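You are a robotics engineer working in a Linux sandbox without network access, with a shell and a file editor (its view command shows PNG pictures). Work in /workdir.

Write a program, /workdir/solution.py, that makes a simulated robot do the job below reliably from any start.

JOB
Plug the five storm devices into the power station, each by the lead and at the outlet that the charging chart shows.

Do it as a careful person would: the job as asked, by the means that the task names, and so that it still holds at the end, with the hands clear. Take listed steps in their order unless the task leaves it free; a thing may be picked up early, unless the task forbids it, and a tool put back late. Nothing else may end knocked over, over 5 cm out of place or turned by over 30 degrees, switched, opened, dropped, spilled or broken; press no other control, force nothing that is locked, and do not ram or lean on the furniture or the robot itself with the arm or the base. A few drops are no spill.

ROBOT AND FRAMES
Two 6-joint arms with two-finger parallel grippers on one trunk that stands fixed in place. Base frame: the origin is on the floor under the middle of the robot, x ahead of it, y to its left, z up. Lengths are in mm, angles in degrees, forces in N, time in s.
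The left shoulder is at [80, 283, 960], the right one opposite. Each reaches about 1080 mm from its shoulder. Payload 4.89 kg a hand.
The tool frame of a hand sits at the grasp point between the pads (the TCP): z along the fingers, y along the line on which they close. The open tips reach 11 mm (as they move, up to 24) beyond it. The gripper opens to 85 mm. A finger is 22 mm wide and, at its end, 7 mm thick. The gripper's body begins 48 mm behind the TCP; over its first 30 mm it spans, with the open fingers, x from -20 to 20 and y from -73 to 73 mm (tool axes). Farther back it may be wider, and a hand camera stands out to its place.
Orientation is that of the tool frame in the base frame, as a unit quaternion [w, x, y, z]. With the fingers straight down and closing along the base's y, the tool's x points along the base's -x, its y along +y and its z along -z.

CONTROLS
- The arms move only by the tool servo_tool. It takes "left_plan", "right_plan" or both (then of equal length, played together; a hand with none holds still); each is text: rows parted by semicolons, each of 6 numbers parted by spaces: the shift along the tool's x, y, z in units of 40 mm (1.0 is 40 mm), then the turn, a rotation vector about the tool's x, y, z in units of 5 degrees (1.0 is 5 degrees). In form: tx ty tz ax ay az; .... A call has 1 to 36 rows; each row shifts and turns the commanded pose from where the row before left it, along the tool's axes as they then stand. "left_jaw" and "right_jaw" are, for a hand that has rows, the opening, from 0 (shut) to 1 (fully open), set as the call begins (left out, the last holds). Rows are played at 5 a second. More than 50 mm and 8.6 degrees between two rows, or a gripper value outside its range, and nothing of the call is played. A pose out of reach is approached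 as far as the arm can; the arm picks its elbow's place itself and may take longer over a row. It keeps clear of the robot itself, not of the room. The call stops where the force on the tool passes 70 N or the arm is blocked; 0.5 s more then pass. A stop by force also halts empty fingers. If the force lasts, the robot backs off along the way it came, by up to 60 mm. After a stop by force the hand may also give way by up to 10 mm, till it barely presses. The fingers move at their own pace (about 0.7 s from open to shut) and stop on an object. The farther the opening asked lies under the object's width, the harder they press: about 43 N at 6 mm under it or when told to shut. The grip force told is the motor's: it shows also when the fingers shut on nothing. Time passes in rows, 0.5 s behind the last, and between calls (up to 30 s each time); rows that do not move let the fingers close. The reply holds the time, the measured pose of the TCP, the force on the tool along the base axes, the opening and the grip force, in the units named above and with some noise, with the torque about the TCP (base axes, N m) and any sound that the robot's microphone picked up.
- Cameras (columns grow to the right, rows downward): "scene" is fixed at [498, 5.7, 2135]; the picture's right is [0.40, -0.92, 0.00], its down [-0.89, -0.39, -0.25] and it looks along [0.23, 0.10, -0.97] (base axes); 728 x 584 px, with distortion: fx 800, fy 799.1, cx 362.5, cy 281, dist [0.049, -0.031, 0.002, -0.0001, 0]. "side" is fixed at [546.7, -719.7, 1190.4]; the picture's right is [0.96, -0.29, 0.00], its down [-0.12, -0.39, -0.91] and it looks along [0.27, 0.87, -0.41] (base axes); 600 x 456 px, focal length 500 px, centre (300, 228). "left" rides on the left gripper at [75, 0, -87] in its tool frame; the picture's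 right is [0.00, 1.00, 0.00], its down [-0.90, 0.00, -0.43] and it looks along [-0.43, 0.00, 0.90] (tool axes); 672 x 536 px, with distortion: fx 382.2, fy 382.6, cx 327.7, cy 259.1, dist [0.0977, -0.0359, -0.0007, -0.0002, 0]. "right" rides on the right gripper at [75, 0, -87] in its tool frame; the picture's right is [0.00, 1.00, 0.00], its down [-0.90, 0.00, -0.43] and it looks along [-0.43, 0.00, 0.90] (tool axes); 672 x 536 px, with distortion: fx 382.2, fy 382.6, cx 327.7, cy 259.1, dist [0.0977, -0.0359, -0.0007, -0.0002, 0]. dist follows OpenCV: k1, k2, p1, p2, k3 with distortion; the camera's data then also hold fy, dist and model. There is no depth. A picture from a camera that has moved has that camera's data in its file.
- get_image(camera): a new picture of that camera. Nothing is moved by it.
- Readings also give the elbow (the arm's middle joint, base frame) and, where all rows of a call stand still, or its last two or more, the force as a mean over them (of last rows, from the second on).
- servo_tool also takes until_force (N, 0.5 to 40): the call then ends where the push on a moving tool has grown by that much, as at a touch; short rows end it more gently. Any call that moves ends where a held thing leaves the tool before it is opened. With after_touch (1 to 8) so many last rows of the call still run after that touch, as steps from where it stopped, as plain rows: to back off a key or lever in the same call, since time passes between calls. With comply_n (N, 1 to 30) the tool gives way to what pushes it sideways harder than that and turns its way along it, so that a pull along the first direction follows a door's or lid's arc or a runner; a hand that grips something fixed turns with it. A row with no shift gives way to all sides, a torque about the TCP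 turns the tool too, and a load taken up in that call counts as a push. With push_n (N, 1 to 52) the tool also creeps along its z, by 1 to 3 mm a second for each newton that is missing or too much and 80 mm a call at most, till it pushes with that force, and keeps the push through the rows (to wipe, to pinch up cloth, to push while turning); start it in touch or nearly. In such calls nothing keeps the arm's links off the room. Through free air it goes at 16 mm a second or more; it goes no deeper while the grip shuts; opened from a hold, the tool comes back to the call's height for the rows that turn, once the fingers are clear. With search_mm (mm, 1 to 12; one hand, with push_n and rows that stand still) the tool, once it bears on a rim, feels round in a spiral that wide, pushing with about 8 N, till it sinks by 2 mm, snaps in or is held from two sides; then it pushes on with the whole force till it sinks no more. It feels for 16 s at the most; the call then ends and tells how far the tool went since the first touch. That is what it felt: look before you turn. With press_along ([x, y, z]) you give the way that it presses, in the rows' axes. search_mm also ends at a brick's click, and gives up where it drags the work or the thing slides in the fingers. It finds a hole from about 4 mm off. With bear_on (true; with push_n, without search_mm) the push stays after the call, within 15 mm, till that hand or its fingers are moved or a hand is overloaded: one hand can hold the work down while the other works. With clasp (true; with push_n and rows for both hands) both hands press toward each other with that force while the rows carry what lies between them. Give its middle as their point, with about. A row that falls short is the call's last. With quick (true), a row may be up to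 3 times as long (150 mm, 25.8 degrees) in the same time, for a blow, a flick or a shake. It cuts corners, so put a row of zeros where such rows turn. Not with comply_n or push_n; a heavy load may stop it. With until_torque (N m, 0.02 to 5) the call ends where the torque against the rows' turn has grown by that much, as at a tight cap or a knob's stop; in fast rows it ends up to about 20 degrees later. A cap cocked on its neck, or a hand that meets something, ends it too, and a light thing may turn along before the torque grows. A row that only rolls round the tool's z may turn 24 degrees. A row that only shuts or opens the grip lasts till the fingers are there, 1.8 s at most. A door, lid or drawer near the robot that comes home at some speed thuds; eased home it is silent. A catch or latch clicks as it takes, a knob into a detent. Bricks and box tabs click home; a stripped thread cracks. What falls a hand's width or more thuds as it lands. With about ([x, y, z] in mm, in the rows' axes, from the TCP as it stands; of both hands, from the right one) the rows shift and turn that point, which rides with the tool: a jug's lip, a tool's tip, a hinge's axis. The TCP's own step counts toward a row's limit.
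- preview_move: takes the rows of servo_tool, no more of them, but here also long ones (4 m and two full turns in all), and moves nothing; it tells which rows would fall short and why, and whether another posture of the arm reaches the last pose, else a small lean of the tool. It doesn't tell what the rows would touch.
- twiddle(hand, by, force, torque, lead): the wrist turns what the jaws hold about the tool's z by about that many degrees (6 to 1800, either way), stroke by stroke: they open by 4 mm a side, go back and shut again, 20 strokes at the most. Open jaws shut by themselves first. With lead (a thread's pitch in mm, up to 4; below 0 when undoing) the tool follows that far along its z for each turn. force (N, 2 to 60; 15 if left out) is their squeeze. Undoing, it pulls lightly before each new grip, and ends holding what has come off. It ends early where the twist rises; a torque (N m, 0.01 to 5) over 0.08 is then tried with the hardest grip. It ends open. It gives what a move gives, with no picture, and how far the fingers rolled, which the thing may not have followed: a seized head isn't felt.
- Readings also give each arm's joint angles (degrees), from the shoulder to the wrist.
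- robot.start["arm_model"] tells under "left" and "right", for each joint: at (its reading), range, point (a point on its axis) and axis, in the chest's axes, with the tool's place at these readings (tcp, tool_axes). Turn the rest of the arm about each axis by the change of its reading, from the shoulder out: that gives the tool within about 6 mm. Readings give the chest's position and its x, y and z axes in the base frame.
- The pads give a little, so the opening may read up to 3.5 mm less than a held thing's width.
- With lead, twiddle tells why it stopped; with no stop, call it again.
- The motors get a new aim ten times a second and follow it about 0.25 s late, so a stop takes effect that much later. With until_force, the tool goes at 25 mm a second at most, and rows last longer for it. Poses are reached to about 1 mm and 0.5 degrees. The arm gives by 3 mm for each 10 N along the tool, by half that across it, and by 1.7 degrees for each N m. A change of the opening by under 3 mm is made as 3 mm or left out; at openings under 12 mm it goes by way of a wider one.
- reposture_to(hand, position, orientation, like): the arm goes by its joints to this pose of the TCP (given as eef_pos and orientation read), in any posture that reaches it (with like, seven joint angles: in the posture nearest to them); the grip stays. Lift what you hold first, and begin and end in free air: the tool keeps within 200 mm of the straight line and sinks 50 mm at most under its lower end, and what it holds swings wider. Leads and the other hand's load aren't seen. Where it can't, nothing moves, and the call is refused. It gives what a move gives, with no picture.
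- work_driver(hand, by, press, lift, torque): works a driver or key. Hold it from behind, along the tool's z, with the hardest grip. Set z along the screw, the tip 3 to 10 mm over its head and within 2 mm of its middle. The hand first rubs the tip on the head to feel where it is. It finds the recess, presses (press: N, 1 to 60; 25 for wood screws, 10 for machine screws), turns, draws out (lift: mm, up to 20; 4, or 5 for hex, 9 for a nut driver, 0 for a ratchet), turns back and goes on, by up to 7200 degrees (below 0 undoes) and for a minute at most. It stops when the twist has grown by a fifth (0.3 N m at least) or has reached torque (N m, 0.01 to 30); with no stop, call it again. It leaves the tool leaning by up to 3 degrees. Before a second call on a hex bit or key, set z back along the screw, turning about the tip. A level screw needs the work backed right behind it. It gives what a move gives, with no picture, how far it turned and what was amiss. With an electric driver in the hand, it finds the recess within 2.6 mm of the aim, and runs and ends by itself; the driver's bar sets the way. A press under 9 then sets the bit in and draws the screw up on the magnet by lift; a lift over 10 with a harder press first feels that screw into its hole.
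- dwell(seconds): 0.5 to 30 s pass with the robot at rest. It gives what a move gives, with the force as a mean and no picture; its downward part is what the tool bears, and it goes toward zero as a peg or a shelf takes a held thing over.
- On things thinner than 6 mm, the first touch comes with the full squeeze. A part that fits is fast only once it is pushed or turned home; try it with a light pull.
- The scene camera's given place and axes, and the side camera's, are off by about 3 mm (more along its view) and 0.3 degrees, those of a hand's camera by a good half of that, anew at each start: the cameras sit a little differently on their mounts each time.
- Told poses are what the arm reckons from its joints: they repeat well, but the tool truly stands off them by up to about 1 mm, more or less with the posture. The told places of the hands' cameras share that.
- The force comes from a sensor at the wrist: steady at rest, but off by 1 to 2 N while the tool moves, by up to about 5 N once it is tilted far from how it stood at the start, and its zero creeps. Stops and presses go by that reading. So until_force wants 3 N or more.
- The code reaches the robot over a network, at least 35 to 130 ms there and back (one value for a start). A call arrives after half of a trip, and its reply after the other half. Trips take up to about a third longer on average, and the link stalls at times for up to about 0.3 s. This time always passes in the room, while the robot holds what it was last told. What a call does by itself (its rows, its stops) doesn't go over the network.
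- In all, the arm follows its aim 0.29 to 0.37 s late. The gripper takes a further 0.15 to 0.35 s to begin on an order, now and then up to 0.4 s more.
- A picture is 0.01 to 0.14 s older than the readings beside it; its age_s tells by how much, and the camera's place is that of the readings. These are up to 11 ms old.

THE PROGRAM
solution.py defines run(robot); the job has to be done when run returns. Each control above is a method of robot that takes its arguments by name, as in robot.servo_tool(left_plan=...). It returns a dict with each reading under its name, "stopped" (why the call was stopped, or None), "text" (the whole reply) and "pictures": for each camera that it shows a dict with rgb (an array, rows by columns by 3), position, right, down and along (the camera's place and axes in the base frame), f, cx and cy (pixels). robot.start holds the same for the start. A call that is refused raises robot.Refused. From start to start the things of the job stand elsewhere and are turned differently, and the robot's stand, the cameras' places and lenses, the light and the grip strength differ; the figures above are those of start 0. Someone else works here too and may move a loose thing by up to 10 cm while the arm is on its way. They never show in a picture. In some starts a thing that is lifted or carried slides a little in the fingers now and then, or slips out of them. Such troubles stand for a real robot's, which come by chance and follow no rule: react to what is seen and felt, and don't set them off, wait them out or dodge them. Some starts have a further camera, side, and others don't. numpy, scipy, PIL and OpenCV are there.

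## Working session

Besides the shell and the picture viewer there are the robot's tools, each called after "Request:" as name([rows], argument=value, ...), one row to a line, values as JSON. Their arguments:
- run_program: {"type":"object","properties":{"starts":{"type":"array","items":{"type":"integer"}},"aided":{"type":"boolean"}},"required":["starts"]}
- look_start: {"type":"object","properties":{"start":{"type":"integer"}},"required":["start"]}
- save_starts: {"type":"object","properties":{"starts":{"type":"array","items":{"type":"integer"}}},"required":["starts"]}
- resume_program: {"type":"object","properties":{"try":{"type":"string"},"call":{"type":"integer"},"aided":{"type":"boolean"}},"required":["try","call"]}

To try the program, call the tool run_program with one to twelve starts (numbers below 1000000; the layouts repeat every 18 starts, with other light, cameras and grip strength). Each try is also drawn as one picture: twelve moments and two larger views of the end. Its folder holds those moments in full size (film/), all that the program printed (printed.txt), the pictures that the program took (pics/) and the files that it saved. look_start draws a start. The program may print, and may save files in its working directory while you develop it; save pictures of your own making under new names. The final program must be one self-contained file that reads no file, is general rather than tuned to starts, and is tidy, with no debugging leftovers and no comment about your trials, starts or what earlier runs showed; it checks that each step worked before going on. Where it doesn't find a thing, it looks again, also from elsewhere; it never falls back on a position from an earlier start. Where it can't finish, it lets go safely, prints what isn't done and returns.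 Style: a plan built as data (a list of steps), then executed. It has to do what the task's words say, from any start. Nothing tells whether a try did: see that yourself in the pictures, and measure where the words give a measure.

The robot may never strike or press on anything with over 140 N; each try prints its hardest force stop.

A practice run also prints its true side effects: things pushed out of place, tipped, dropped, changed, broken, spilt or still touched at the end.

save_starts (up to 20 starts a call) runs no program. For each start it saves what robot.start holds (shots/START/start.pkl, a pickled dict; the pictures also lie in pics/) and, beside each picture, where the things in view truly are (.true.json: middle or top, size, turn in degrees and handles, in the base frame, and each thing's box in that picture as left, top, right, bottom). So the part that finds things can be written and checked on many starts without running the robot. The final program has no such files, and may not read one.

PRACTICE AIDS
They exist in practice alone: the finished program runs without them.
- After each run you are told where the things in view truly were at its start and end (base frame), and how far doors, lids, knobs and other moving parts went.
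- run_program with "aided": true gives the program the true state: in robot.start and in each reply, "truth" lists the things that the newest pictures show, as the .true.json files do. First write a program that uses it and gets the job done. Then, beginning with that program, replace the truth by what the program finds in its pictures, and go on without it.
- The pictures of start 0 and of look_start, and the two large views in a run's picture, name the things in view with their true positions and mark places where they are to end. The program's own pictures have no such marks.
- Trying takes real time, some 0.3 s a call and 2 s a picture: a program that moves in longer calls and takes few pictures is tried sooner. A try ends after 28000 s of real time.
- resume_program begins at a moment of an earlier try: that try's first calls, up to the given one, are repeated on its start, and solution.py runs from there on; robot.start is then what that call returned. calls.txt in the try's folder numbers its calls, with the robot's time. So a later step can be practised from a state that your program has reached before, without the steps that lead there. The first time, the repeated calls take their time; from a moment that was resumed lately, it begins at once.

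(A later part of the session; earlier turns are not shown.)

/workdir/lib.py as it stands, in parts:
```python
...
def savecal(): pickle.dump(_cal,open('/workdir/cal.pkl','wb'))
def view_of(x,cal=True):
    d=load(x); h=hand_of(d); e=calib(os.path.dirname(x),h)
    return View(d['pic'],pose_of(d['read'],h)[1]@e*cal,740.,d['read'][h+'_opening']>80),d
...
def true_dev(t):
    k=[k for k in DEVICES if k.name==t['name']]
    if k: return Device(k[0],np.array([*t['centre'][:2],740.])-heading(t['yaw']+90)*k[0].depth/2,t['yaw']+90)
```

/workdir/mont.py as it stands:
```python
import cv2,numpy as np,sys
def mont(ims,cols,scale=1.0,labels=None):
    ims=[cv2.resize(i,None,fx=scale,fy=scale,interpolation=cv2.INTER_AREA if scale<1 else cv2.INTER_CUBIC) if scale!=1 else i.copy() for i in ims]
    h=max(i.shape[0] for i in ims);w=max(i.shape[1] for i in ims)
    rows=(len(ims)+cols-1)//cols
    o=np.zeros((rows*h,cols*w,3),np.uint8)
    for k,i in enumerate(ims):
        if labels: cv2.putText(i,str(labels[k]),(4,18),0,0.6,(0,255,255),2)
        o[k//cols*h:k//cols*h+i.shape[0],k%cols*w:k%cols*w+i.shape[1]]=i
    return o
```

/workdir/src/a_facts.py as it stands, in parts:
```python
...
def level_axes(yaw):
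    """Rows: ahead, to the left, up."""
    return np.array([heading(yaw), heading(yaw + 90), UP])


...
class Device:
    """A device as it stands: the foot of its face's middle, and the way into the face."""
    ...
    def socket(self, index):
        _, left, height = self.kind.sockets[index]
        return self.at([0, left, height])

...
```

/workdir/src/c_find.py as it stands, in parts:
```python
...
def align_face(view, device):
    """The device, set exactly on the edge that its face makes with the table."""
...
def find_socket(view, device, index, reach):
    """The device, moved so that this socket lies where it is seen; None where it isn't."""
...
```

```bash
cd /workdir && cat src/c_find.py
```

```text
# ---------------------------------------------------------------- finding devices and sockets


def device_pattern(kind):
    """What shows where around a device: (points in its own axes, mask, weight)."""
    half, top = kind.width / 2, kind.height
    along, rise = np.linspace(-half + 5, half - 5, 9), np.linspace(5, top - 6, 3)
    beside = lattice([0], [-half - 6, -half - 2, half + 2, half + 6], rise)
    ahead = lattice([-9, -4], along, [0])
    pattern = [(ahead, "table", 0.3), (ahead, kind.colour, -0.3)]
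    if kind is STATION:
        ends = lattice([0], [-half + 4, -half + 9, half - 9, half - 4], rise)
        return pattern + [(lattice([0], along * 0.85, [4, 8, 30, 75]), "dark", 0.4),
                          (ends, "teal", 0.3), (beside, "teal", -0.15)]
    face = np.vstack([lattice([0], along, [3.5, 7, top - 6]), lattice([0], [-half + 2, half - 2], rise)])
    pattern.append((beside, kind.colour, -0.4))
    if kind is WALKIE:
        return pattern + [(face, "dark", 0.45), (lattice([48], [-17, 17], [50, 65, 80]), "green", 0.25)]
    return pattern + [(face, kind.colour, 0.7)]


def device_score(views, pattern, places, yaw):
    """For each place (x, y), how well the views agree with the pattern: 1 at best."""
    feet = np.column_stack([places, np.full(len(places), views[0].table)])
    total = np.zeros(len(feet))
    for local, colour, weight in pattern:
        points = feet[:, None] + local @ level_axes(yaw)
        shown = seen = 0.0
        for view in views:
            free = view.sample(view.free, points)
            free = free * ramp(np.abs(points[..., 1] - view.origin[1]), 330, 60)
            shown, seen = shown + free * view.sample(view.masks[colour], points), seen + free
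        total += weight * (shown / (seen + 0.02)).mean(1)
    return total


def find_device(views, kind, places):
    """The device of this kind that stands at one of the places or near it, or None."""
    pattern = device_pattern(kind)
    scores = device_score(views, pattern, places, 0)
    best = None
    for _ in range(3):
        start = places[np.argmax(scores)]
        scores[np.linalg.norm(places - start, axis=1) < 25] = -1
        for yaw in (-12, 12):
            found = climb(lambda p: device_score(views, pattern, p[None, :2], p[2])[0], [*start, yaw], (4, 4, 6), 0.3)
            if best is None or found[1] > best[1]:
                best = found
    (x, y, yaw), score = best
    if score < 0.55 or abs(yaw) > 50:
        return None
    return Device(kind, np.array([x, y, views[0].table]), yaw)


def align_face(view, device):
    """The device, set exactly on the edge that its face makes with the table."""
    along = np.linspace(-1, 1, 25) * (device.kind.width / 2 - 7)
    root = np.sqrt(view.rgb)

    def colours(points):
        return np.stack([view.sample(root[..., i], points) for i in range(3)], -1)

    face = np.median(colours(device.at(lattice([0], along, [6, 9]))), axis=0)
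    table = np.median(colours(device.at(lattice([-6, -3], along, [0]))), axis=0)
    leads = view.leads(but="white" if device.kind is FAN else device.kind.colour)
    trials = lattice(np.arange(-6, 6.1, 0.25), np.arange(-9, 9.1, 0.5))
    depths = trials[:, :1] - np.tan(np.radians(trials[:, 1:])) * along

    def line(offset):
        return device.at(np.stack([depths + offset, 0 * depths + along, 0 * depths], -1))

    step = colours(line(0.8)) - colours(line(-0.8))
    step *= (view.sample(view.free, line(0)) * (1 - view.sample(leads, line(-1.5))))[..., None]
    if device.kind is FAN:
        strength = (step[..., 0] - step[..., 2]).mean(1)
    else:
        strength = (step @ (face - table)).mean(1)
    depth, turn = trials[np.argmax(strength)]
    return Device(device.kind, device.at([depth, 0, 0]), device.yaw + turn)


def socket_picture(kind, face_colour, scale):
    """What an empty socket looks like from the front."""
    width, height = kind.rim
    up, left = np.meshgrid(*[np.arange(-round(size * scale), round(size * scale) + 1) / scale
                             for size in (height / 2 + 2, width / 2 + 1.6)], indexing="ij")
    if kind is ROUND:
        outside = np.hypot(up, left) - width / 2
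    else:
        outside = np.maximum(np.abs(up) - height / 2, np.abs(left) - width / 2)
    picture = np.where(outside[..., None] > 0, face_colour, np.where(outside[..., None] > -0.7, 0.6, 0.1))
    return cv2.GaussianBlur(picture.astype(np.float32), (0, 0), 0.4 * scale)


def find_socket(view, device, index, reach):
    """The device, moved so that this socket lies where it is seen; None where it isn't."""
    kind, left, height = device.kind.sockets[index]
    scale = 5
    ups, lefts = (np.arange(-round(size * scale), round(size * scale) + 1) / scale
                  for size in (kind.rim[1] / 2 + 2 + reach[1], kind.rim[0] / 2 + 1.6 + reach[0]))
    up, across = np.meshgrid(height + ups, left + lefts, indexing="ij")
    patch = view.unfold(view.rgb, device.at(np.stack([0 * up, across, up], -1)))
    middle = patch[:, len(lefts) // 2 - 3 * scale:len(lefts) // 2 + 3 * scale]
    sample = socket_picture(kind, np.median(middle.reshape(-1, 3), axis=0), scale)
    match = cv2.matchTemplate(patch, sample, cv2.TM_CCOEFF_NORMED)
    row, column = np.unravel_index(np.argmax(match), match.shape)
    find_socket.last = match[row, column], patch
    if match[row, column] < 0.55:
        return None
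    seen = device.at([0, left + lefts[column + sample.shape[1] // 2], height + ups[row + sample.shape[0] // 2]])
    ray = seen - view.origin
    socket = view.origin + ray * (device.socket(index)[2] - view.origin[2]) / ray[2]
    return Device(device.kind, device.foot + socket - device.socket(index), device.yaw)


# ---------------------------------------------------------------- finding plugs


def plug_outline(points, pose, size, rounding, slant):
    """How much of each point (x, y) a plug covers, seen along the slant (shift per mm of height)."""
    ahead, left = heading(pose[2])[:2], heading(pose[2] + 90)[:2]
    offset = points - pose[:2] - slant * size[1] / 2
    aside = np.array([-slant[1], slant[0]]) / (np.linalg.norm(slant) + 1e-6)
    ways = np.array([ahead, left, aside, (ahead + left) / 2 ** 0.5, (ahead - left) / 2 ** 0.5])
    extent = (np.abs(ways @ np.array([ahead, left, slant]).T) @ (np.array([BODY, *size]) / 2 - rounding)
              + rounding * np.hypot(1, ways @ slant) + 1e-3)
    extent[2] += 99 * (not aside.any())
    body = (np.abs(offset @ ways.T) - extent).max(1)
    behind = -(offset @ ahead) - BODY / 2
    radius = np.interp(behind, (0, 10, 11), (3.7, 2.5, 2.0)) * np.hypot(1, left @ slant)
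    tail = np.maximum(np.abs(offset @ left) - radius, np.abs(behind - 9) - 11)
    return ramp(np.minimum(body, tail), 0.7, -0.7)


def fit_plug(view, colour, ground, start, kinds, edge_too):
    """The plug that best explains the colour around the start (x, y, yaw)."""
    level = view.table + 6
    points = start[:2] + lattice(np.arange(-44, 44.1, 0.9), np.arange(-44, 44.1, 0.9))
    local = (points - start[:2]) @ level_axes(start[2])[:2, :2].T
    points = points[(np.abs(local[:, 0]) < 44) & (np.abs(local[:, 1]) < 15 + 0.4 * np.abs(local[:, 0]))]
    spots = np.column_stack([points, np.full(len(points), level)])
    known = view.sample(ground, spots) * (1 - 0.7 * view.sample(view.leads(but=colour), spots))
    evidence = (2 * view.sample(view.masks[colour], spots) - 1) * known
    slant = (start[:2] - view.origin[:2]) / (view.origin[2] - level)
    points = points + 6 * slant
    shapes = [(kind, False) for kind in kinds] + [(kind, True) for kind in kinds if edge_too and kind is not ROUND]

    def cover(pose, kind, on_edge):
        size = np.array([kind.height, kind.width] if on_edge else [kind.width, kind.height], float)
        size[0] *= (view.origin[2] - level) / (view.origin[2] - view.table - size[1] + kind.rounding)
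        return plug_outline(points, pose, size, kind.rounding, slant)

    def best(shape, begin, steps):
        return (*climb(lambda p: cover(p, *shape) @ evidence, begin, steps, 0.15), shape)

    pose, _, _ = max((best(shapes[0], start + [0, 0, turn], (3, 3, 10)) for turn in (0, 180)), key=lambda r: r[1])
    pose, score, (kind, on_edge) = max((best(shape, pose, (1, 1, 3)) for shape in shapes), key=lambda r: r[1])
    inside = cover(pose, kind, on_edge)
    around = np.clip(plug_outline(points, pose, np.array([kind.width + 9, kind.height]), 1, slant) - inside, 0, 1)
    fit = score / (0.5 * inside @ known + 0.5 * inside.sum()) - around @ np.maximum(evidence, 0) / around.sum()
    return Plug(colour, kind, np.array([*pose[:2], view.table]), wrapped(pose[2]), on_edge, fit)


def find_plugs(view, colour, kinds, devices, centre, reach, edge_too=False):
    """The plugs of this colour that lie on the table within reach (along x, along y) of the centre."""
    ground = view.open_ground(devices)
    xs, ys = (centre[i] + np.arange(-reach[i], reach[i]) for i in (0, 1))
    plane = np.stack(np.meshgrid(xs, ys, view.table + 6, indexing="ij"), -1)[:, :, 0]
    mask = (view.unfold(view.masks[colour] * ground, plane) > 0.5).astype(np.uint8)
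    thick = cv2.morphologyEx(mask, cv2.MORPH_OPEN, cv2.getStructuringElement(cv2.MORPH_ELLIPSE, (7, 7)))
    count, labels, stats, _ = cv2.connectedComponentsWithStats(thick)
    plugs = []
    for label in range(1, count):
        if not 70 < stats[label, cv2.CC_STAT_AREA] < 1600:
            continue
        blob = plane[labels == label][:, :2]
        middle = blob.mean(0)
        near = plane[(mask > 0) & (np.linalg.norm(plane[..., :2] - middle, axis=-1) < 30)][:, :2]
        axis = np.linalg.svd(near - middle, full_matrices=False)[2][0]
        start = np.array([*middle, np.degrees(np.arctan2(axis[1], axis[0]))])
        plugs.append(fit_plug(view, colour, ground, start, kinds, edge_too))
    return distinct([plug for plug in plugs if plug.fit > 0.45])


def distinct(plugs):
    """The best of each group of sightings of one plug, the best first."""
    kept = []
    for plug in sorted(plugs, key=lambda p: -p.fit):
        if all(np.linalg.norm(plug.foot - other.foot) > 16 for other in kept):
            kept.append(plug)
    return kept
```

```bash
cd /workdir && cat lib.py base.py t_survey.py sh.py && ls runs && ls runs/014_start1
```

```text
import glob,pickle,os,time
for _f in sorted(glob.glob('/workdir/src/[a-z]_*.py')): exec(compile(open(_f).read(),_f,'exec'))
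from base import pose_of
from mont import mont
np.set_printoptions(suppress=True,linewidth=200)
def load(f): return pickle.load(open(f,'rb'))
def hand_of(d): return min(('left','right'),key=lambda h:np.linalg.norm(np.array(d['read'][h+'_eef_pos'])-d['pic']['position']))
_cal={}
def calib(run,h):
    if (run,h) not in _cal:
        E=[]
        for x in sorted(glob.glob(run+'/p[0-9]*.pkl')):
            d=load(x)
            if hand_of(d)==h and d['read'][h+'_opening']>84 and d['pic']['rgb'].shape[1]==672:
                e=mount_error(d['pic'],*pose_of(d['read'],h))
                if e is not None: E.append(e)
                if len(E)>=3: break
        _cal[run,h]=np.median(E,0)
    return _cal[run,h]
if os.path.exists('/workdir/cal.pkl'): _cal=load('/workdir/cal.pkl')
def savecal(): pickle.dump(_cal,open('/workdir/cal.pkl','wb'))
def view_of(x,cal=True):
    d=load(x); h=hand_of(d); e=calib(os.path.dirname(x),h)
    return View(d['pic'],pose_of(d['read'],h)[1]@e*cal,740.,d['read'][h+'_opening']>80),d
KINDS={'red':(WIDE,NARROW),'blue':(WIDE,NARROW),'green':(WIDE,NARROW),'white':(ROUND,),'orange':(ROUND,)}
def true_dev(t):
    k=[k for k in DEVICES if k.name==t['name']]
    if k: return Device(k[0],np.array([*t['centre'][:2],740.])-heading(t['yaw']+90)*k[0].depth/2,t['yaw']+90)
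import numpy as np, cv2, pickle, time
from scipy.spatial.transform import Rotation as Rot
np.set_printoptions(suppress=True,linewidth=200)
def pose_of(r,h):
    w,x,y,z=r[h+'_orientation']
    return np.array(r[h+'_eef_pos'],float),Rot.from_quat([x,y,z,w]).as_matrix()
def aim(yaw,tilt,roll=0):
    return (Rot.from_euler('z',yaw,degrees=True)*Rot.from_euler('x',roll,degrees=True)*Rot.from_euler('y',-tilt,degrees=True)).as_matrix()@np.diag([-1.,1,-1])
def rows_to(p0,R0,p1,R1,step=45,turn=8,n=None):
    rv=Rot.from_matrix(R0.T@R1).as_rotvec()
    if n is None: n=max(1,int(np.ceil(max(np.linalg.norm(p1-p0)/step,np.degrees(np.linalg.norm(rv))/turn))))
    out=[]
    for i in range(n):
        Ri=R0@Rot.from_rotvec(rv*i/n).as_matrix()
        out.append(np.r_[Ri.T@(p1-p0)/n/40,np.degrees(rv)/n/5])
    return out
def txt(rows): return '; '.join(' '.join(f'{v:.5f}' for v in r) for r in rows)
def extra(r): return [l for l in r['text'].split('\n') if not l.startswith(('t:','left_','right_','chest','left joints','right joints'))]
class B:
    def __init__(s,robot):
        s.robot=robot; s.r=robot.start; s.n=0
        if 'left_eef_pos' not in s.r: s.r=robot.dwell(seconds=0.5)
        s.c={h:pose_of(s.r,h) for h in ('left','right')}
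    def go(s,h,p,R,jaw=None,step=45,turn=8,still=0,quiet=False,**kw):
        p0,R0=s.c[h]; p=np.array(p,float)
        rows=rows_to(p0,R0,p,R,step,turn)+[np.zeros(6)]*still
        while rows:
            a={h+'_plan':txt(rows[:36])}
            if jaw is not None: a[h+'_jaw']=jaw
            t=time.time()
            s.r=s.robot.servo_tool(**a,**kw); rows=rows[36:]
            q,Q=pose_of(s.r,h)
            if not quiet: print('go',h,np.round(p,1),'err',np.round(q-p,1),np.round(Rot.from_matrix(Q@R.T).as_rotvec(degrees=True),1),'t',s.r['t'],'F',s.r[h+'_wrist_force'],'open',s.r[h+'_opening'],extra(s.r),round(time.time()-t,1))
            if s.r['stopped']: break
        s.c[h]=pose_of(s.r,h) if s.r['stopped'] or 'push_n' in kw else (p,R)
        return s.r
    def pic(s,c,name=None):
        r=s.robot.get_image(camera=c)
        p=r['pictures'][c]
        s.n+=1
        pickle.dump(dict(pic=p,read={k:v for k,v in s.r.items() if k!='pictures'},truth=r.get('truth')),open(f'p{s.n:03d}_{name or c}.pkl','wb'))
        return r
from lib import *
import sys
for run in sorted(glob.glob('runs/020*')):
    t0=time.time(); V=[];T={}
    for x in sorted(glob.glob(run+'/p*.pkl')):
        if 'survey' in x: V.append(view_of(x)[0])
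        T.update({(t['name'],t['centre'][1]):t for t in load(x)['truth']})
    t1=time.time()
    places=lattice(np.arange(740,1000,8),np.arange(-600,640,8))
    D=[find_device(V,k,places) for k in DEVICES]; t2=time.time()
    TD={t['name']:true_dev(t) for t in T.values() if true_dev(t)}
    s=''
    for k,d in zip(DEVICES,D):
        if d is None: s+=' NONE'; continue
        sc=device_score(V,device_pattern(k),d.foot[None,:2],d.yaw)[0]; t=TD.get(k.name)
        s+=f' |{sc:.2f} '+(f'e{np.round(d.foot-t.foot)[:2]} {d.yaw-t.yaw:.0f}' if t else f'{np.round(d.foot[:2])} {d.yaw:.0f}')
    print(run[9:],s)
    D=[d for d in D if d]; s=''
    for c in LEAD_COLOURS:
        P=distinct([p for v in V for p in find_plugs(v,c,KINDS[c],D,[760,v.origin[1]],(220,220))])
        for p in P:
            t=min([t for t in T.values() if t['name'].startswith(c) and 'plug' in t['name']],key=lambda t:np.linalg.norm(np.array(t['centre'])-p.foot))
            e=level_axes(t['yaw']+90)@(p.foot-t['centre']); s+=f" |{c[0]}{p.kind.name[0]}{'' if p.kind.name in t['name'] else '!!'} {p.fit:.2f} {e[0]:.0f},{e[1]:.0f},{wrapped(p.yaw-t['yaw']-90):.0f}"
    print('   ',s,f'{t1-t0:.1f} {t2-t1:.1f} {time.time()-t2:.1f}')
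savecal()
import sys,glob
from geo import *; from mont import mont
run,cols,scale=sys.argv[1],int(sys.argv[2]),float(sys.argv[3]); ids=[int(a) for a in sys.argv[4:]]
ims=[];lab=[]
for x in sorted(glob.glob(f'runs/{run}/p[0-9]*.pkl')):
    if int(x.split('/p')[-1][:3]) in ids:
        ims.append(np.ascontiguousarray(load(x)['pic']['rgb'][::-1,::-1,::-1]));lab.append(x.split('/')[-1][:-4])
cv2.imwrite('v/a.png',mont(ims,cols,scale,lab))
002_start9
003_start0
004_start0
005_start0
006_start0
007_start0
008_start0
009_start0
010_start0
012_start13
012_start14
012_start2
012_start3
013_start1
013_start10
013_start11
013_start7
014_start1
014_start10
014_start11
014_start7
015_start7
016_start7
017_start7
018_start7
019_start7
020_start11
020_start14
020_start15
020_start17
020_start30
020_start32
020_start5
020_start9
calls.txt
film
film.png
p001_survey.pkl
p002_survey.pkl
p003_survey.pkl
p004_survey.pkl
p005_dev.pkl
p006_dev.pkl
p007_dev.pkl
p008_dev.pkl
p009_dev.pkl
p010_dev.pkl
p011_dev.pkl
p012_dev.pkl
p013_dev.pkl
p014_dev.pkl
p015_dev.pkl
p016_dev.pkl
p017_over_blue.pkl
p018_held_blue.pkl
p019_in_blue.pkl
p020_done_blue.pkl
p021_over_blue.pkl
p022_held_blue.pkl
p023_in_blue.pkl
p024_done_blue.pkl
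p025_over_red.pkl
p026_held_red.pkl
p027_in_red.pkl
p028_done_red.pkl
p029_over_red.pkl
p030_held_red.pkl
p031_in_red.pkl
p032_done_red.pkl
p033_over_green.pkl
p034_held_green.pkl
p035_in_green.pkl
p036_done_green.pkl
p037_over_green.pkl
p038_held_green.pkl
p039_in_green.pkl
p040_done_green.pkl
p041_over_white.pkl
p042_held_white.pkl
p043_in_white.pkl
p044_done_white.pkl
p045_over_white.pkl
p046_held_white.pkl
p047_in_white.pkl
p048_done_white.pkl
p049_over_orange.pkl
p050_held_orange.pkl
p051_in_orange.pkl
p052_done_orange.pkl
p053_over_orange.pkl
p054_held_orange.pkl
p055_in_orange.pkl
p056_done_orange.pkl
pics
printed.txt
solution.py
```

```bash
cd /workdir && cat proto.py && cat runs/014_start1/solution.py | tail -60 && cat runs/014_start1/printed.txt | head -60
```

```text
DEP={'battery fan':90,'weather radio':50,'power station':121,'power bank':105,'searchlight':100,'walkie-talkie':80}
SOCK={'battery fan':(0,21),'weather radio':(25,29.5),'power bank':(0,20),'searchlight':(0,24),'walkie-talkie':(0,22)}
KIND={'wide':(18,11,9),'narrow':(14,10,6.5),'round':(12,12,10)}
JOBS=[('blue','narrow','power bank',None,-1),('blue','wide','power station',2,1),('red','wide','power station',1,-1),('red','narrow','weather radio',None,1),
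      ('green','wide','power station',3,1),('green','narrow','walkie-talkie',None,-1),('white','round','power station',4,-1),('white','round','battery fan',None,1),
      ('orange','round','power station',5,1),('orange','round','searchlight',None,-1)]
def devs(r): return {t['name']:t for t in r['truth'] if t['name'] in DEP}
def dirv(a): return np.array([np.cos(np.radians(a)),np.sin(np.radians(a)),0])
def face(t):
    n=dirv(t['yaw']+90); return np.array([*t['centre'][:2],740.])-DEP[t['name']]/2*n,n
PARK={'left':[560,330,1000],'right':[560,-330,1000]}
def use(b,h):
    o='left' if h=='right' else 'right'
    if np.linalg.norm(b.c[o][0]-PARK[o])>5:
        p,R=b.c[o]; b.go(o,[p[0]-20,p[1],max(p[2],900)],R,quiet=True); b.go(o,PARK[o],aim(0,22),quiet=True)
def run(robot):
    b=B(robot); D={}
    TILT,LOW=PARAM(robot)
    print('param',TILT,LOW)
    for h,y in (('left',340),('left',110),('right',-130),('right',-360)):
        use(b,h); b.go(h,[640,y,990],aim(0,20),jaw=1,quiet=True); b.pic(h,'survey')
    for name,h,y in (('walkie-talkie','right',-380),('searchlight','right',-290),('power bank','right',-195),('power station','left',-20),('weather radio','left',195),('battery fan','left',335)):
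        use(b,h)
        def see():
            for x,t in ((770,30),(785,50)):
                b.go(h,[x,y,800],aim(0,t),jaw=1,quiet=True); t2=devs(b.pic(h,'dev')).get(name)
                if t2: return t2
        D[name]=see()
        if not D[name]: print('no',name); continue
        f,n=face(D[name]); R=aim(0,15)
        def tcp(x,z=758): return np.array([x,f[1],z])-R@[-11,0,23]
        b.go(h,tcp(f[0]-16),R,jaw=0.33,quiet=True)
        b.go(h,tcp(873.5 if name!='power station' else 877),R,step=6,quiet=True)
        print(name,'F',b.r[h+'_wrist_force'],end=' ')
        b.go(h,tcp(830,770),R,quiet=True)
        t2=see(); print(D[name]['centre'],D[name]['yaw'],'->',t2 and (t2['centre'],t2['yaw']))
        if t2: D[name]=t2
    used=[]
    for col,kind,dev,outlet,side in JOBS:
        name=f'{col} {kind} plug'; w,hh,tl=KIND[kind]
        T=[t for t in robot.get_image(camera='scene')['truth'] if t['name']==name and t['centre'][2]<757]
        if not T or not D[dev]: print('not seen',name); continue
        t=max(T,key=lambda t:side*t['centre'][1]); h='left' if t['centre'][1]>0 else 'right'
        if dev!='power station': h='left' if side>0 else 'right'
        use(b,h); yaw=t['yaw']+90; yaw=(yaw+180)%360-180; d=dirv(yaw)
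        c=np.array(t['centre'])+3*d; R=aim(yaw,TILT)
        b.go(h,[c[0]-30,c[1],880],b.c[h][1],quiet=True)
        b.go(h,np.r_[c[:2],815]-24*R[:,2],R,jaw=1,quiet=True)
        T=[u for u in b.pic(h,'over_'+col)['truth'] if u['name']==name]
        if T: t=min(T,key=lambda u:np.linalg.norm(np.array(u['centre'])-c))
        yaw=(t['yaw']+90+180)%360-180; d=dirv(yaw); c=np.array(t['centre'],float)+3*d; R=aim(yaw,TILT)
        print('==',name,h,t['centre'],yaw,'tilt',t['tilt'])
        tip=np.r_[c[:2]-4*d[:2],740+LOW+11*np.sin(np.radians(TILT))]; p=tip-23.5*R[:,2]
        b.go(h,p+[0,0,25],R,jaw=(w+11)/85,still=4,quiet=True); b.go(h,p,R,step=10,quiet=True); F=b.r[h+'_wrist_force']
        b.go(h,p,R,jaw=0,still=3,quiet=True); print('  F',F,'closed',b.r[h+'_opening'],b.r[h+'_wrist_force'])
        q,Q=pose_of(b.r,h); nose=Q.T@(np.r_[c[:2]+14*d[:2],740+hh/2]-q)
        b.go(h,p+[0,0,90],R,step=25,quiet=True)
        f,n=face(D[dev]); u,z=SOCK[dev] if outlet is None else (42*(outlet-3),46)
        S=f+u*np.array([n[1],-n[0],0])+[0,0,z]; R=aim(D[dev]['yaw']+90,TILT)
        def at(gap,up=0): return S-n*gap+[0,0,up]-R@nose
        b.go(h,at(60,85-z),R,step=35,quiet=True); b.go(h,at(40),R,step=25,quiet=True)
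        T=[u for u in b.pic(h,'held_'+col)['truth'] if u['name']==name]
        if T: 
            t=min(T,key=lambda u:np.linalg.norm(np.array(u['centre'])-S)); print('  held',np.round(np.array(t['centre'])-(S-n*57),1),t['yaw']+90,t['tilt'],b.r[h+'_wrist_force'])
        b.go(h,at(tl+3),R,step=15,quiet=True); t0=b.r['t']
        b.go(h,at(tl+3),R,still=4,push_n=28,press_along=list(R.T@n),search_mm=4,quiet=True)
        q,Q=pose_of(b.r,h); print('  pushed',np.round(q+Q@nose-S,1),b.r[h+'_wrist_force'],round(b.r['t']-t0,1),extra(b.r))
        b.pic(h,'in_'+col)
        b.go(h,q,Q,jaw=(w+9)/85,still=4,quiet=True); b.go(h,q-45*Q[:,2]-8*n,Q,step=20,quiet=True)
        b.go(h,q+[-60,0,50],Q,jaw=1,quiet=True)
        T=[u for u in b.pic(h,'done_'+col)['truth'] if u['name']==name]
        if T: t=min(T,key=lambda u:np.linalg.norm(np.array(u['centre'])-S)); print('  end',np.round(np.array(t['centre'])-S,1),t['yaw']+90,t['tilt'],'t',b.r['t'])
    use(b,'left'); use(b,'right')
def PARAM(robot):
    return (15,1.0) if robot.start['left_eef_pos'][0]<531 else (8,4.3)
def run(robot):
    b=B(robot); D={}
    TILT,LOW=PARAM(robot)
    print('param',TILT,LOW)
    for h,y in (('left',340),('left',110),('right',-130),('right',-360)):
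        use(b,h); b.go(h,[640,y,990],aim(0,20),jaw=1,quiet=True); b.pic(h,'survey')
    for name,h,y in (('walkie-talkie','right',-380),('searchlight','right',-290),('power bank','right',-195),('power station','left',-20),('weather radio','left',195),('battery fan','left',335)):
        use(b,h)
        def see():
            for x,t in ((770,30),(785,50)):
                b.go(h,[x,y,800],aim(0,t),jaw=1,quiet=True); t2=devs(b.pic(h,'dev')).get(name)
                if t2: return t2
        D[name]=see()
        if not D[name]: print('no',name); continue
        f,n=face(D[name]); R=aim(0,15)
        def tcp(x,z=758): return np.array([x,f[1],z])-R@[-11,0,23]
        b.go(h,tcp(f[0]-16),R,jaw=0.33,quiet=True)
        b.go(h,tcp(873.5 if name!='power station' else 877),R,step=6,quiet=True)
        print(name,'F',b.r[h+'_wrist_force'],end=' ')
        b.go(h,tcp(830,770),R,quiet=True)
        t2=see(); print(D[name]['centre'],D[name]['yaw'],'->',t2 and (t2['centre'],t2['yaw']))
        if t2: D[name]=t2
    used=[]
    for col,kind,dev,outlet,side in JOBS:
        name=f'{col} {kind} plug'; w,hh,tl=KIND[kind]
        T=[t for t in robot.get_image(camera='scene')['truth'] if t['name']==name and t['centre'][2]<757]
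        if not T or not D[dev]: print('not seen',name); continue
        t=max(T,key=lambda t:side*t['centre'][1]); h='left' if t['centre'][1]>0 else 'right'
        if dev!='power station': h='left' if side>0 else 'right'
        use(b,h); yaw=t['yaw']+90; yaw=(yaw+180)%360-180; d=dirv(yaw)
        c=np.array(t['centre'])+3*d; R=aim(yaw,TILT)
        b.go(h,[c[0]-30,c[1],880],b.c[h][1],quiet=True)
        b.go(h,np.r_[c[:2],815]-24*R[:,2],R,jaw=1,quiet=True)
        T=[u for u in b.pic(h,'over_'+col)['truth'] if u['name']==name]
        if T: t=min(T,key=lambda u:np.linalg.norm(np.array(u['centre'])-c))
        yaw=(t['yaw']+90+180)%360-180; d=dirv(yaw); c=np.array(t['centre'],float)+3*d; R=aim(yaw,TILT)
        print('==',name,h,t['centre'],yaw,'tilt',t['tilt'])
        tip=np.r_[c[:2]-4*d[:2],740+LOW+11*np.sin(np.radians(TILT))]; p=tip-23.5*R[:,2]
        b.go(h,p+[0,0,25],R,jaw=(w+11)/85,still=4,quiet=True); b.go(h,p,R,step=10,quiet=True); F=b.r[h+'_wrist_force']
        b.go(h,p,R,jaw=0,still=3,quiet=True); print('  F',F,'closed',b.r[h+'_opening'],b.r[h+'_wrist_force'])
        q,Q=pose_of(b.r,h); nose=Q.T@(np.r_[c[:2]+14*d[:2],740+hh/2]-q)
        b.go(h,p+[0,0,90],R,step=25,quiet=True)
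        f,n=face(D[dev]); u,z=SOCK[dev] if outlet is None else (42*(outlet-3),46)
        S=f+u*np.array([n[1],-n[0],0])+[0,0,z]; R=aim(D[dev]['yaw']+90,TILT)
        def at(gap,up=0): return S-n*gap+[0,0,up]-R@nose
        b.go(h,at(60,85-z),R,step=35,quiet=True); b.go(h,at(40),R,step=25,quiet=True)
        T=[u for u in b.pic(h,'held_'+col)['truth'] if u['name']==name]
        if T: 
            t=min(T,key=lambda u:np.linalg.norm(np.array(u['centre'])-S)); print('  held',np.round(np.array(t['centre'])-(S-n*57),1),t['yaw']+90,t['tilt'],b.r[h+'_wrist_force'])
        b.go(h,at(tl+3),R,step=15,quiet=True); t0=b.r['t']
        b.go(h,at(tl+3),R,still=4,push_n=28,press_along=list(R.T@n),search_mm=4,quiet=True)
        q,Q=pose_of(b.r,h); print('  pushed',np.round(q+Q@nose-S,1),b.r[h+'_wrist_force'],round(b.r['t']-t0,1),extra(b.r))
        b.pic(h,'in_'+col)
        b.go(h,q,Q,jaw=(w+9)/85,still=4,quiet=True); b.go(h,q-45*Q[:,2]-8*n,Q,step=20,quiet=True)
        b.go(h,q+[-60,0,50],Q,jaw=1,quiet=True)
        T=[u for u in b.pic(h,'done_'+col)['truth'] if u['name']==name]
        if T: t=min(T,key=lambda u:np.linalg.norm(np.array(u['centre'])-S)); print('  end',np.round(np.array(t['centre'])-S,1),t['yaw']+90,t['tilt'],'t',b.r['t'])
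    use(b,'left'); use(b,'right')
def PARAM(robot):
    return (15,1.0) if robot.start['left_eef_pos'][0]<531 else (8,4.3)
param 8 4.3
walkie-talkie F [-11.9, -1.5, 2.7] [905.0, -362.0, 823.0] -94.0 -> ([911.0, -361.0, 823.0], -92.0)
searchlight F [-10.9, -0.7, 2.3] [888.0, -281.0, 794.0] -89.0 -> ([921.0, -282.0, 794.0], -90.0)
power bank F [-9.5, 0.0, 1.6] [919.0, -206.0, 758.0] -88.0 -> ([923.0, -206.0, 758.0], -90.0)
power station F [-22.2, -0.4, 7.2] [916.0, -19.0, 782.0] -89.0 -> ([930.0, -20.0, 782.0], -90.0)
weather radio F [-10.4, 0.5, 1.2] [895.0, 195.0, 810.0] -90.0 -> ([896.0, 195.0, 810.0], -90.0)
battery fan F [-10.7, 3.3, 1.2] [911.0, 347.0, 821.0] -86.0 -> ([916.0, 347.0, 821.0], -89.0)
== blue narrow plug right [795.0, -301.0, 745.0] -91.0 tilt 90
  F [0.6, -0.2, 0.5] closed 13.9 [0.6, -0.1, 0.7]
  held [ 0.5  1.  -1. ] 0.0 90 [0.4, -0.3, 0.6]
  pushed [ 0.9 -0.4  2.4] [-2.6, -0.8, 1.6] 6.0 ['the right tool went since the first touch: [7.8, -1.5, 4.1]', 'heard: snap', 'stopped in row 5 (right hand): it sank and bears again, or is held from two sides; the commanded pose is now the measured one']
  end [-15.5   0.    3. ] 0.0 86 t 102.4
== blue wide plug left [802.0, 227.0, 745.0] 89.0 tilt 90
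  F [-0.3, 0.0, 0.4] closed 18.0 [-0.4, 0.0, 0.9]
  held [ 1.5  2.  -2. ] 0.0 90 [-0.1, -0.6, 0.3]
  pushed [-0.4 -0.   0.7] [-2.3, -1.0, 0.2] 8.2 ['the left tool went since the first touch: [9.4, -1.6, 4.0]', 'stopped in row 5 (left hand): it sank and bears again, or is held from two sides; the commanded pose is now the measured one']
  end [-17.5   1.   -1. ] -1.0 92 t 136.8
== red wide plug right [782.0, -142.0, 745.0] -88.0 tilt 90
  F [0.8, -0.3, 0.7] closed 18.0 [1.1, -0.2, 1.2]
  held [ 2.5  1.  -1. ] -1.0 90 [0.3, -0.3, 0.9]
  pushed [ 3.9 -0.7 -0.6] [-5.8, -3.8, 3.3] 4.9 ['right hand out of reach, approached as far as the arm can: row 5 (row 5: joint 3 at its end (1 is at the shoulder); short by 0.0 mm and 0.0 degrees)', 'the right tool went since the first touch: [8.6, 0.3, 1.9]', 'heard: snap', 'stopped in row 5 (right hand): it sank and bears again, or is held from two sides; the commanded pose is now the measured one']
  end [-13.5   1.    1. ] 0.0 86 t 171.7
== red narrow plug left [653.0, 309.0, 745.0] 93.0 tilt 90
  F [-0.5, -0.1, 0.4] closed 13.9 [0.1, 0.2, 0.6]
  held [ 0.   0.  -0.5] 0.0 90 [0.2, -0.3, -0.2]
  pushed [-0.2 -0.1  0.3] [-1.7, 0.2, 0.6] 12.4 ['the left tool went since the first touch: [5.8, 0.7, 1.2]', 'heard: snap', 'stopped in row 5 (left hand): it sank and bears again, or is held from two sides; the commanded pose is now the measured one']
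  end [-17.    1.    1.5] 0.0 87 t 212.6
== green wide plug left [766.0, 187.0, 745.0] 83.0 tilt 90
  F [-1.1, 0.4, 10.7] closed 18.4 [2.3, -0.2, 2.8]
  held [ 6.5 -1.   0. ] 0.0 89 [0.0, -0.2, 0.6]
  pushed [-6.9  0.7  0.4] [-0.7, -1.0, -0.9] 12.1 ['the left tool went since the first touch: [7.8, 2.0, 3.9]', 'stopped in row 5 (left hand): it sank and bears again, or is held from two sides; the commanded pose is now the measured one']
  end [-17.5   3.    1. ] -6.0 87 t 246.7
== green narrow plug right [723.0, -393.0, 745.0] -96.0 tilt 90
  F [0.7, 0.0, 1.0] closed 13.9 [0.6, 0.1, 1.1]
  held [1.9 1.6 0. ] -3.0 90 [0.8, -0.5, 0.7]
  pushed [-0.  -1.9  0.8] [-2.3, 0.1, 2.4] 11.4 ['the right tool went since the first touch: [6.8, -2.5, 1.4]', 'heard: snap', 'stopped in row 5 (right hand): it sank and bears again, or is held from two sides; the commanded pose is now the measured one']
  end [-16.   -1.4   2. ] -2.0 87 t 284.9
== white round plug right [709.0, -217.0, 746.0] -67.0 tilt 90
  F [0.4, 0.2, 0.4] closed 11.9 [0.9, 0.2, 1.2]
  held [ 0.5  1.  -1. ] 0.0 90 [0.4, -0.1, 0.2]
  pushed [ 3.8 -0.2 -0.4] [-2.0, -0.6, 2.6] 4.9 ['the right tool went since the first touch: [7.9, 0.1, 1.4]', 'heard: snap', 'stopped in row 5 (right hand): it sank and bears again, or is held from two sides; the commanded pose is now the measured one']
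  end [-13.5   1.    1. ] 0.0 87 t 311.2
== white round plug left [699.0, 368.0, 746.0] 92.0 tilt 90
  F [-0.5, -0.1, 0.4] closed 11.9 [-0.2, 0.2, 0.6]
  held [-0.  -1.2 -1. ] 1.0 90 [-0.1, -0.2, 0.2]
  pushed [-6.2  0.8 -3.1] [-9.6, -2.1, -3.1] 17.9 ['the left tool went since the first touch: [-0.2, 2.5, -1.8]']
  end [-24.    3.8 -15. ] 14.0 90 t 355.7
== orange round plug left [678.0, 7.0, 746.0] 80.0 tilt 90
  F [0.2, -0.2, 0.2] closed 11.9 [0.2, -0.6, 0.3]
  held [ 4.5 -2.   2. ] 1.0 91 [0.3, -0.3, 0.2]
  pushed [-1.1  4.   1. ] [-9.1, -0.9, -0.6] 10.5 ['left hand out of reach, approached as far as the arm can: row 5 (row 5: joint 3 at its end (1 is at the shoulder); short by 0.0 mm and 0.0 degrees)', 'the left tool went since the first touch: [4.7, 2.4, -1.7]']
  end [-18.5   0.    1. ] 1.0 88 t 389.6
== orange round plug right [630.0, -424.0, 746.0] -95.0 tilt 90
  F [0.7, 0.3, 0.2] closed 11.9 [0.7, 0.5, 0.2]
  held [1. 1. 0.] 0.0 89 [0.0, 0.4, 0.3]
  pushed [1.8 0.5 1.4] [-1.1, 0.2, 2.4] 6.3 ['the right tool went since the first touch: [10.2, -0.2, 2.8]', 'heard: snap', 'stopped in row 5 (right hand): it sank and bears again, or is held from two sides; the commanded pose is now the measured one']
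  end [-15.   1.   3.] 0.0 87 t 422.4
```

View /workdir/runs/014_start1/film.png

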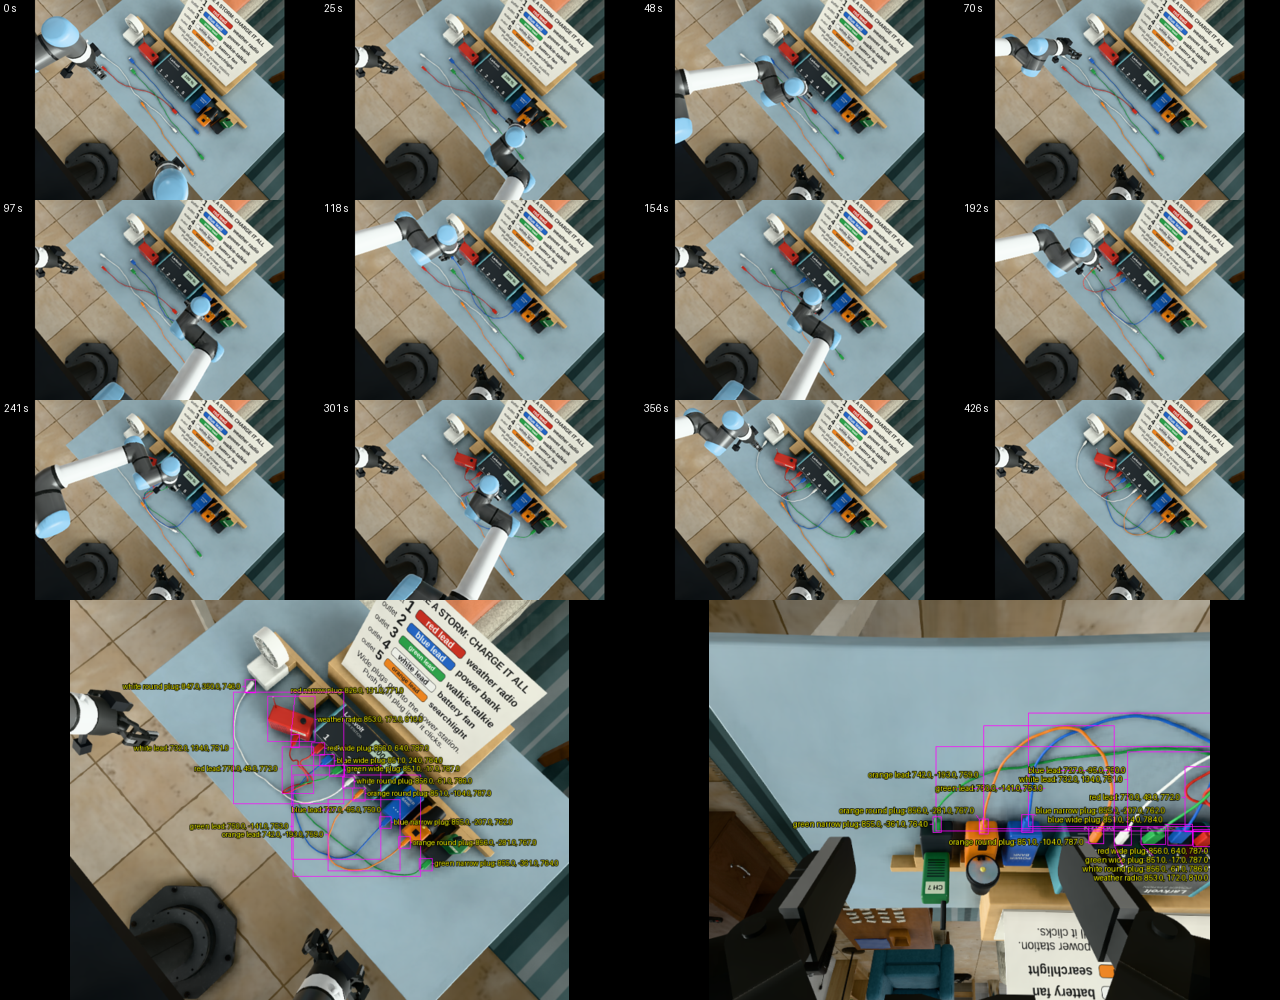

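View /workdir/start0/pics/000_scene.png

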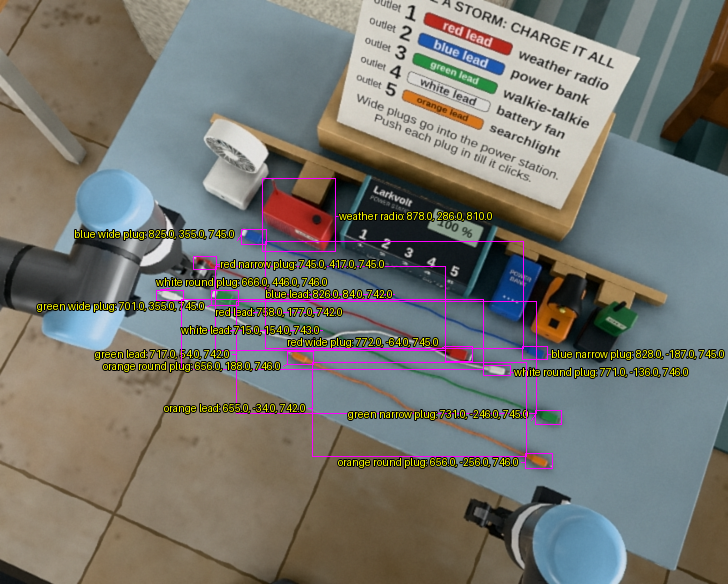

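```bash
cd /workdir && cat > t_sock.py <<'E'
from lib import *
import sys
ims=[];lab=[]
rng=np.random.default_rng(0)
res={}
for run in sorted(glob.glob('runs/014*')):
    for x in sorted(glob.glob(run+'/p*_dev.pkl')):
        v,d=view_of(x)
        for t in d['truth']:
            D=true_dev(t)
            if not D or abs(D.foot[1]-v.origin[1])>45: continue
            g=Device(D.kind,D.foot+[*rng.uniform(-3,3,2),0],D.yaw+rng.uniform(-4,4))
            a=align_face(v,g); e=level_axes(D.yaw)@(a.foot-D.foot)
            s=f'{x[9:-8]} {D.kind.name[:9]:9s} cam {np.round(v.origin-D.foot)} face e {e[0]:.1f} yaw {a.yaw-D.yaw:.1f} |'
            for i in range(len(D.kind.sockets)):
                f=find_socket(v,a,i,(7,6)); sc,patch=find_socket.last
                ims.append(cv2.resize((np.clip(patch[::-1,::-1,::-1],0,1)**.7*255).astype(np.uint8),(150,110))); lab.append(f'{sc:.2f}')
                if f is None: s+=f' NONE {sc:.2f}'; continue
                e2=level_axes(D.yaw)@(f.foot-D.foot); s+=f' {sc:.2f} [{e2[0]:.1f},{e2[1]:.1f}]'
                # height by the aligned face
                dz=-(e2[0]-e[0])*(v.origin[2]-f.socket(i)[2])/np.linalg.norm((f.socket(i)-v.origin)[:2])
                res.setdefault((D.kind.name,i),[]).append([e[0],e2[0],e2[1],-dz])
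            print(s)
for k,r in res.items(): print(k,np.round(np.median(r,0),2),np.round(np.std(r,0),2))
cv2.imwrite('v/a.png',mont(ims,10,0.85,lab)); savecal()
E
python t_sock.py
```

```text
start1/p005 walkie-ta cam [-201.  -22.   96.] face e 1.7 yaw -0.2 | 0.82 [-4.2,-0.4]
start1/p006 walkie-ta cam [-207.  -21.   96.] face e 1.8 yaw -1.2 | 0.82 [-4.4,-0.6]
start1/p007 searchlig cam [-174.   -8.   95.] face e 3.4 yaw -0.7 | 0.96 [-3.5,-0.2]
start1/p008 searchlig cam [-207.   -9.   96.] face e 3.4 yaw -0.5 | 0.96 [-4.2,0.1]
start1/p009 power ban cam [-202.   12.   96.] face e 1.3 yaw -0.2 | 0.94 [-4.6,0.7]
start1/p010 power ban cam [-207.   10.   96.] face e 2.6 yaw -0.2 | 0.95 [-3.5,-0.5]
start1/p011 power sta cam [-194.    1.   96.] face e 3.5 yaw -0.3 | NONE 0.11 0.77 [-3.3,-0.7] 0.79 [-4.0,0.0] 0.86 [-4.0,1.1] NONE 0.14
start1/p012 power sta cam [-208.    0.   96.] face e 3.7 yaw 0.2 | NONE 0.44 0.80 [-3.6,-0.9] 0.76 [-4.4,-0.2] 0.88 [-3.6,0.6] NONE 0.13
start1/p013 weather r cam [-208.   -0.   96.] face e 3.4 yaw -0.0 | 0.91 [-7.0,0.2]
start1/p014 weather r cam [-210.   -0.   95.] face e 2.1 yaw -0.3 | 0.93 [-7.4,0.4]
start1/p015 battery f cam [-205.   -9.   95.] face e 2.8 yaw 0.6 | 0.97 [-3.4,-0.1]
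start1/p016 battery f cam [-210.  -11.   95.] face e 2.3 yaw -1.5 | 0.97 [-4.0,-0.1]
start10/p005 walkie-ta cam [-200.  -13.   95.] face e 3.5 yaw -0.5 | 0.82 [-1.8,-0.1]
start10/p006 walkie-ta cam [-208.  -11.   97.] face e 3.9 yaw 0.6 | 0.86 [-1.1,-0.3]
start10/p007 searchlig cam [-186.    3.   97.] face e 4.7 yaw 0.1 | 0.98 [-1.5,0.9]
start10/p008 searchlig cam [-210.    0.   95.] face e 3.8 yaw -0.0 | 0.97 [-2.8,-0.0]
start10/p009 power ban cam [-208.    8.   96.] face e 3.5 yaw 1.8 | 0.96 [-1.5,0.4]
start10/p010 power ban cam [-210.    7.   95.] face e 3.9 yaw -0.5 | 0.96 [-1.2,0.3]
start10/p011 power sta cam [-202.    3.   99.] face e 3.7 yaw 0.1 | NONE 0.07 0.87 [-3.8,-0.7] 0.82 [-3.8,0.5] 0.90 [-3.8,1.4] NONE 0.29
start10/p012 power sta cam [-209.    1.   98.] face e 4.5 yaw -0.6 | NONE 0.05 0.85 [-3.4,-0.6] 0.79 [-3.3,0.3] 0.88 [-2.6,1.1] NONE 0.33
start10/p013 weather r cam [-196.    8.   98.] face e 3.3 yaw -0.3 | 0.93 [-5.7,1.4]
start10/p014 weather r cam [-211.    6.   99.] face e 2.7 yaw 0.4 | 0.93 [-6.9,0.3]
start10/p015 battery f cam [-200.   10.   99.] face e 2.5 yaw -0.6 | 0.99 [-3.3,0.1]
start10/p016 battery f cam [-211.    8.   98.] face e 1.6 yaw -0.1 | 0.99 [-3.4,-0.8]
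start11/p005 walkie-ta cam [-201.   -9.   97.] face e 3.3 yaw -0.5 | 0.83 [-1.6,-0.5]
start11/p006 walkie-ta cam [-208.  -10.   97.] face e 3.3 yaw -1.5 | 0.82 [-1.8,-1.6]
start11/p007 searchlig cam [-207.    4.   97.] face e 4.7 yaw 1.6 | 0.88 [-1.1,-0.6]
start11/p008 searchlig cam [-209.    3.   97.] face e 5.5 yaw -0.2 | 0.88 [-1.5,-1.1]
start11/p009 power ban cam [-180.    6.   97.] face e -0.6 yaw 2.2 | 0.86 [-1.0,-0.9]
start11/p010 power ban cam [-207.    7.   97.] face e 4.6 yaw 1.3 | 0.88 [-0.4,-0.5]
start11/p011 power sta cam [-196.   -6.   96.] face e 5.5 yaw 0.1 | NONE 0.14 0.62 [-0.7,-1.6] 0.69 [0.1,-1.3] 0.79 [0.1,-1.2] NONE 0.22
start11/p012 power sta cam [-207.   -9.   97.] face e 5.4 yaw 0.7 | NONE 0.14 0.66 [-0.2,-1.3] 0.61 [0.6,-1.1] 0.79 [-0.2,-1.0] 0.57 [-0.2,-0.4]
start11/p013 weather r cam [-192.   -5.   97.] face e 3.7 yaw -0.4 | 0.83 [-3.6,-0.4]
start11/p014 weather r cam [-208.   -5.   97.] face e 3.7 yaw -0.1 | 0.83 [-4.3,-0.2]
start11/p015 battery f cam [-164.    3.   97.] face e 4.1 yaw 0.1 | 0.89 [-1.2,-0.5]
start11/p016 battery f cam [-209.    3.   97.] face e 5.2 yaw 0.9 | 0.88 [-1.6,-0.5]
start7/p005 walkie-ta cam [-194.   -4.   99.] face e 0.8 yaw -0.1 | 0.88 [-5.2,1.1]
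start7/p007 walkie-ta cam [-204.   -3.   58.] face e -0.6 yaw 0.1 | 0.89 [-10.5,1.2]
start7/p008 searchlig cam [-167.   -0.   98.] face e 1.0 yaw -0.6 | 0.97 [-5.3,1.3]
start7/p009 searchlig cam [-211.   -1.   98.] face e 1.1 yaw 0.0 | 0.97 [-5.7,0.6]
start7/p010 power ban cam [-199.    2.   98.] face e -0.4 yaw -0.3 | 0.95 [-5.9,0.9]
start7/p011 power ban cam [-210.    3.   98.] face e 0.7 yaw 0.4 | 0.95 [-5.3,0.6]
start7/p012 power sta cam [-193.    4.   97.] face e 5.7 yaw -0.5 | NONE 0.33 0.77 [-1.0,-1.9] 0.75 [-1.0,-1.4] 0.85 [-0.3,-1.0] NONE 0.20
start7/p013 power sta cam [-204.    3.   97.] face e 4.7 yaw 1.4 | NONE 0.48 0.86 [0.7,-1.1] 0.82 [-0.1,-0.5] 0.85 [-1.6,-0.1] NONE 0.18
start7/p014 weather r cam [-207.    0.   96.] face e 4.6 yaw -0.2 | 0.93 [-4.7,-0.7]
start7/p015 weather r cam [-208.    0.   97.] face e 5.0 yaw 0.0 | 0.92 [-4.3,-1.0]
start7/p016 battery f cam [-181.   -1.   96.] face e 5.8 yaw -0.1 | 0.96 [-0.1,-0.9]
start7/p017 battery f cam [-207.   -0.   96.] face e 4.5 yaw 0.2 | 0.98 [-1.2,-1.6]
('walkie-talkie', 0) [ 2.53 -3.01 -0.34 -1.89] [1.47 2.91 0.85 0.22]
('searchlight', 0) [ 3.63 -3.12  0.05 -2.4 ] [1.52 1.65 0.73 0.26]
('power bank', 0) [ 1.92 -2.5   0.35 -2.  ] [1.87 2.02 0.61 0.64]
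('power station', 1) [ 4.62 -2.14 -1.01 -1.77] [0.83 1.68 0.43 0.31]
('power station', 2) [ 4.62 -2.17 -0.35 -1.89] [0.83 1.95 0.69 0.35]
('power station', 3) [ 4.62 -2.1   0.27 -1.65] [0.83 1.61 1.   0.22]
('weather radio', 0) [ 3.56 -5.19 -0.01 -2.98] [0.86 1.36 0.7  0.25]
('battery fan', 0) [ 3.47 -2.44 -0.54 -2.2 ] [1.41 1.33 0.51 0.2 ]
('power station', 4) [ 5.43 -0.22 -0.43 -1.3 ] [0. 0. 0. 0.]
```

```bash
cd /workdir && python sh.py 014_start1 3 0.62 17 18 34 41 42 50
```

```text
(no output)
```

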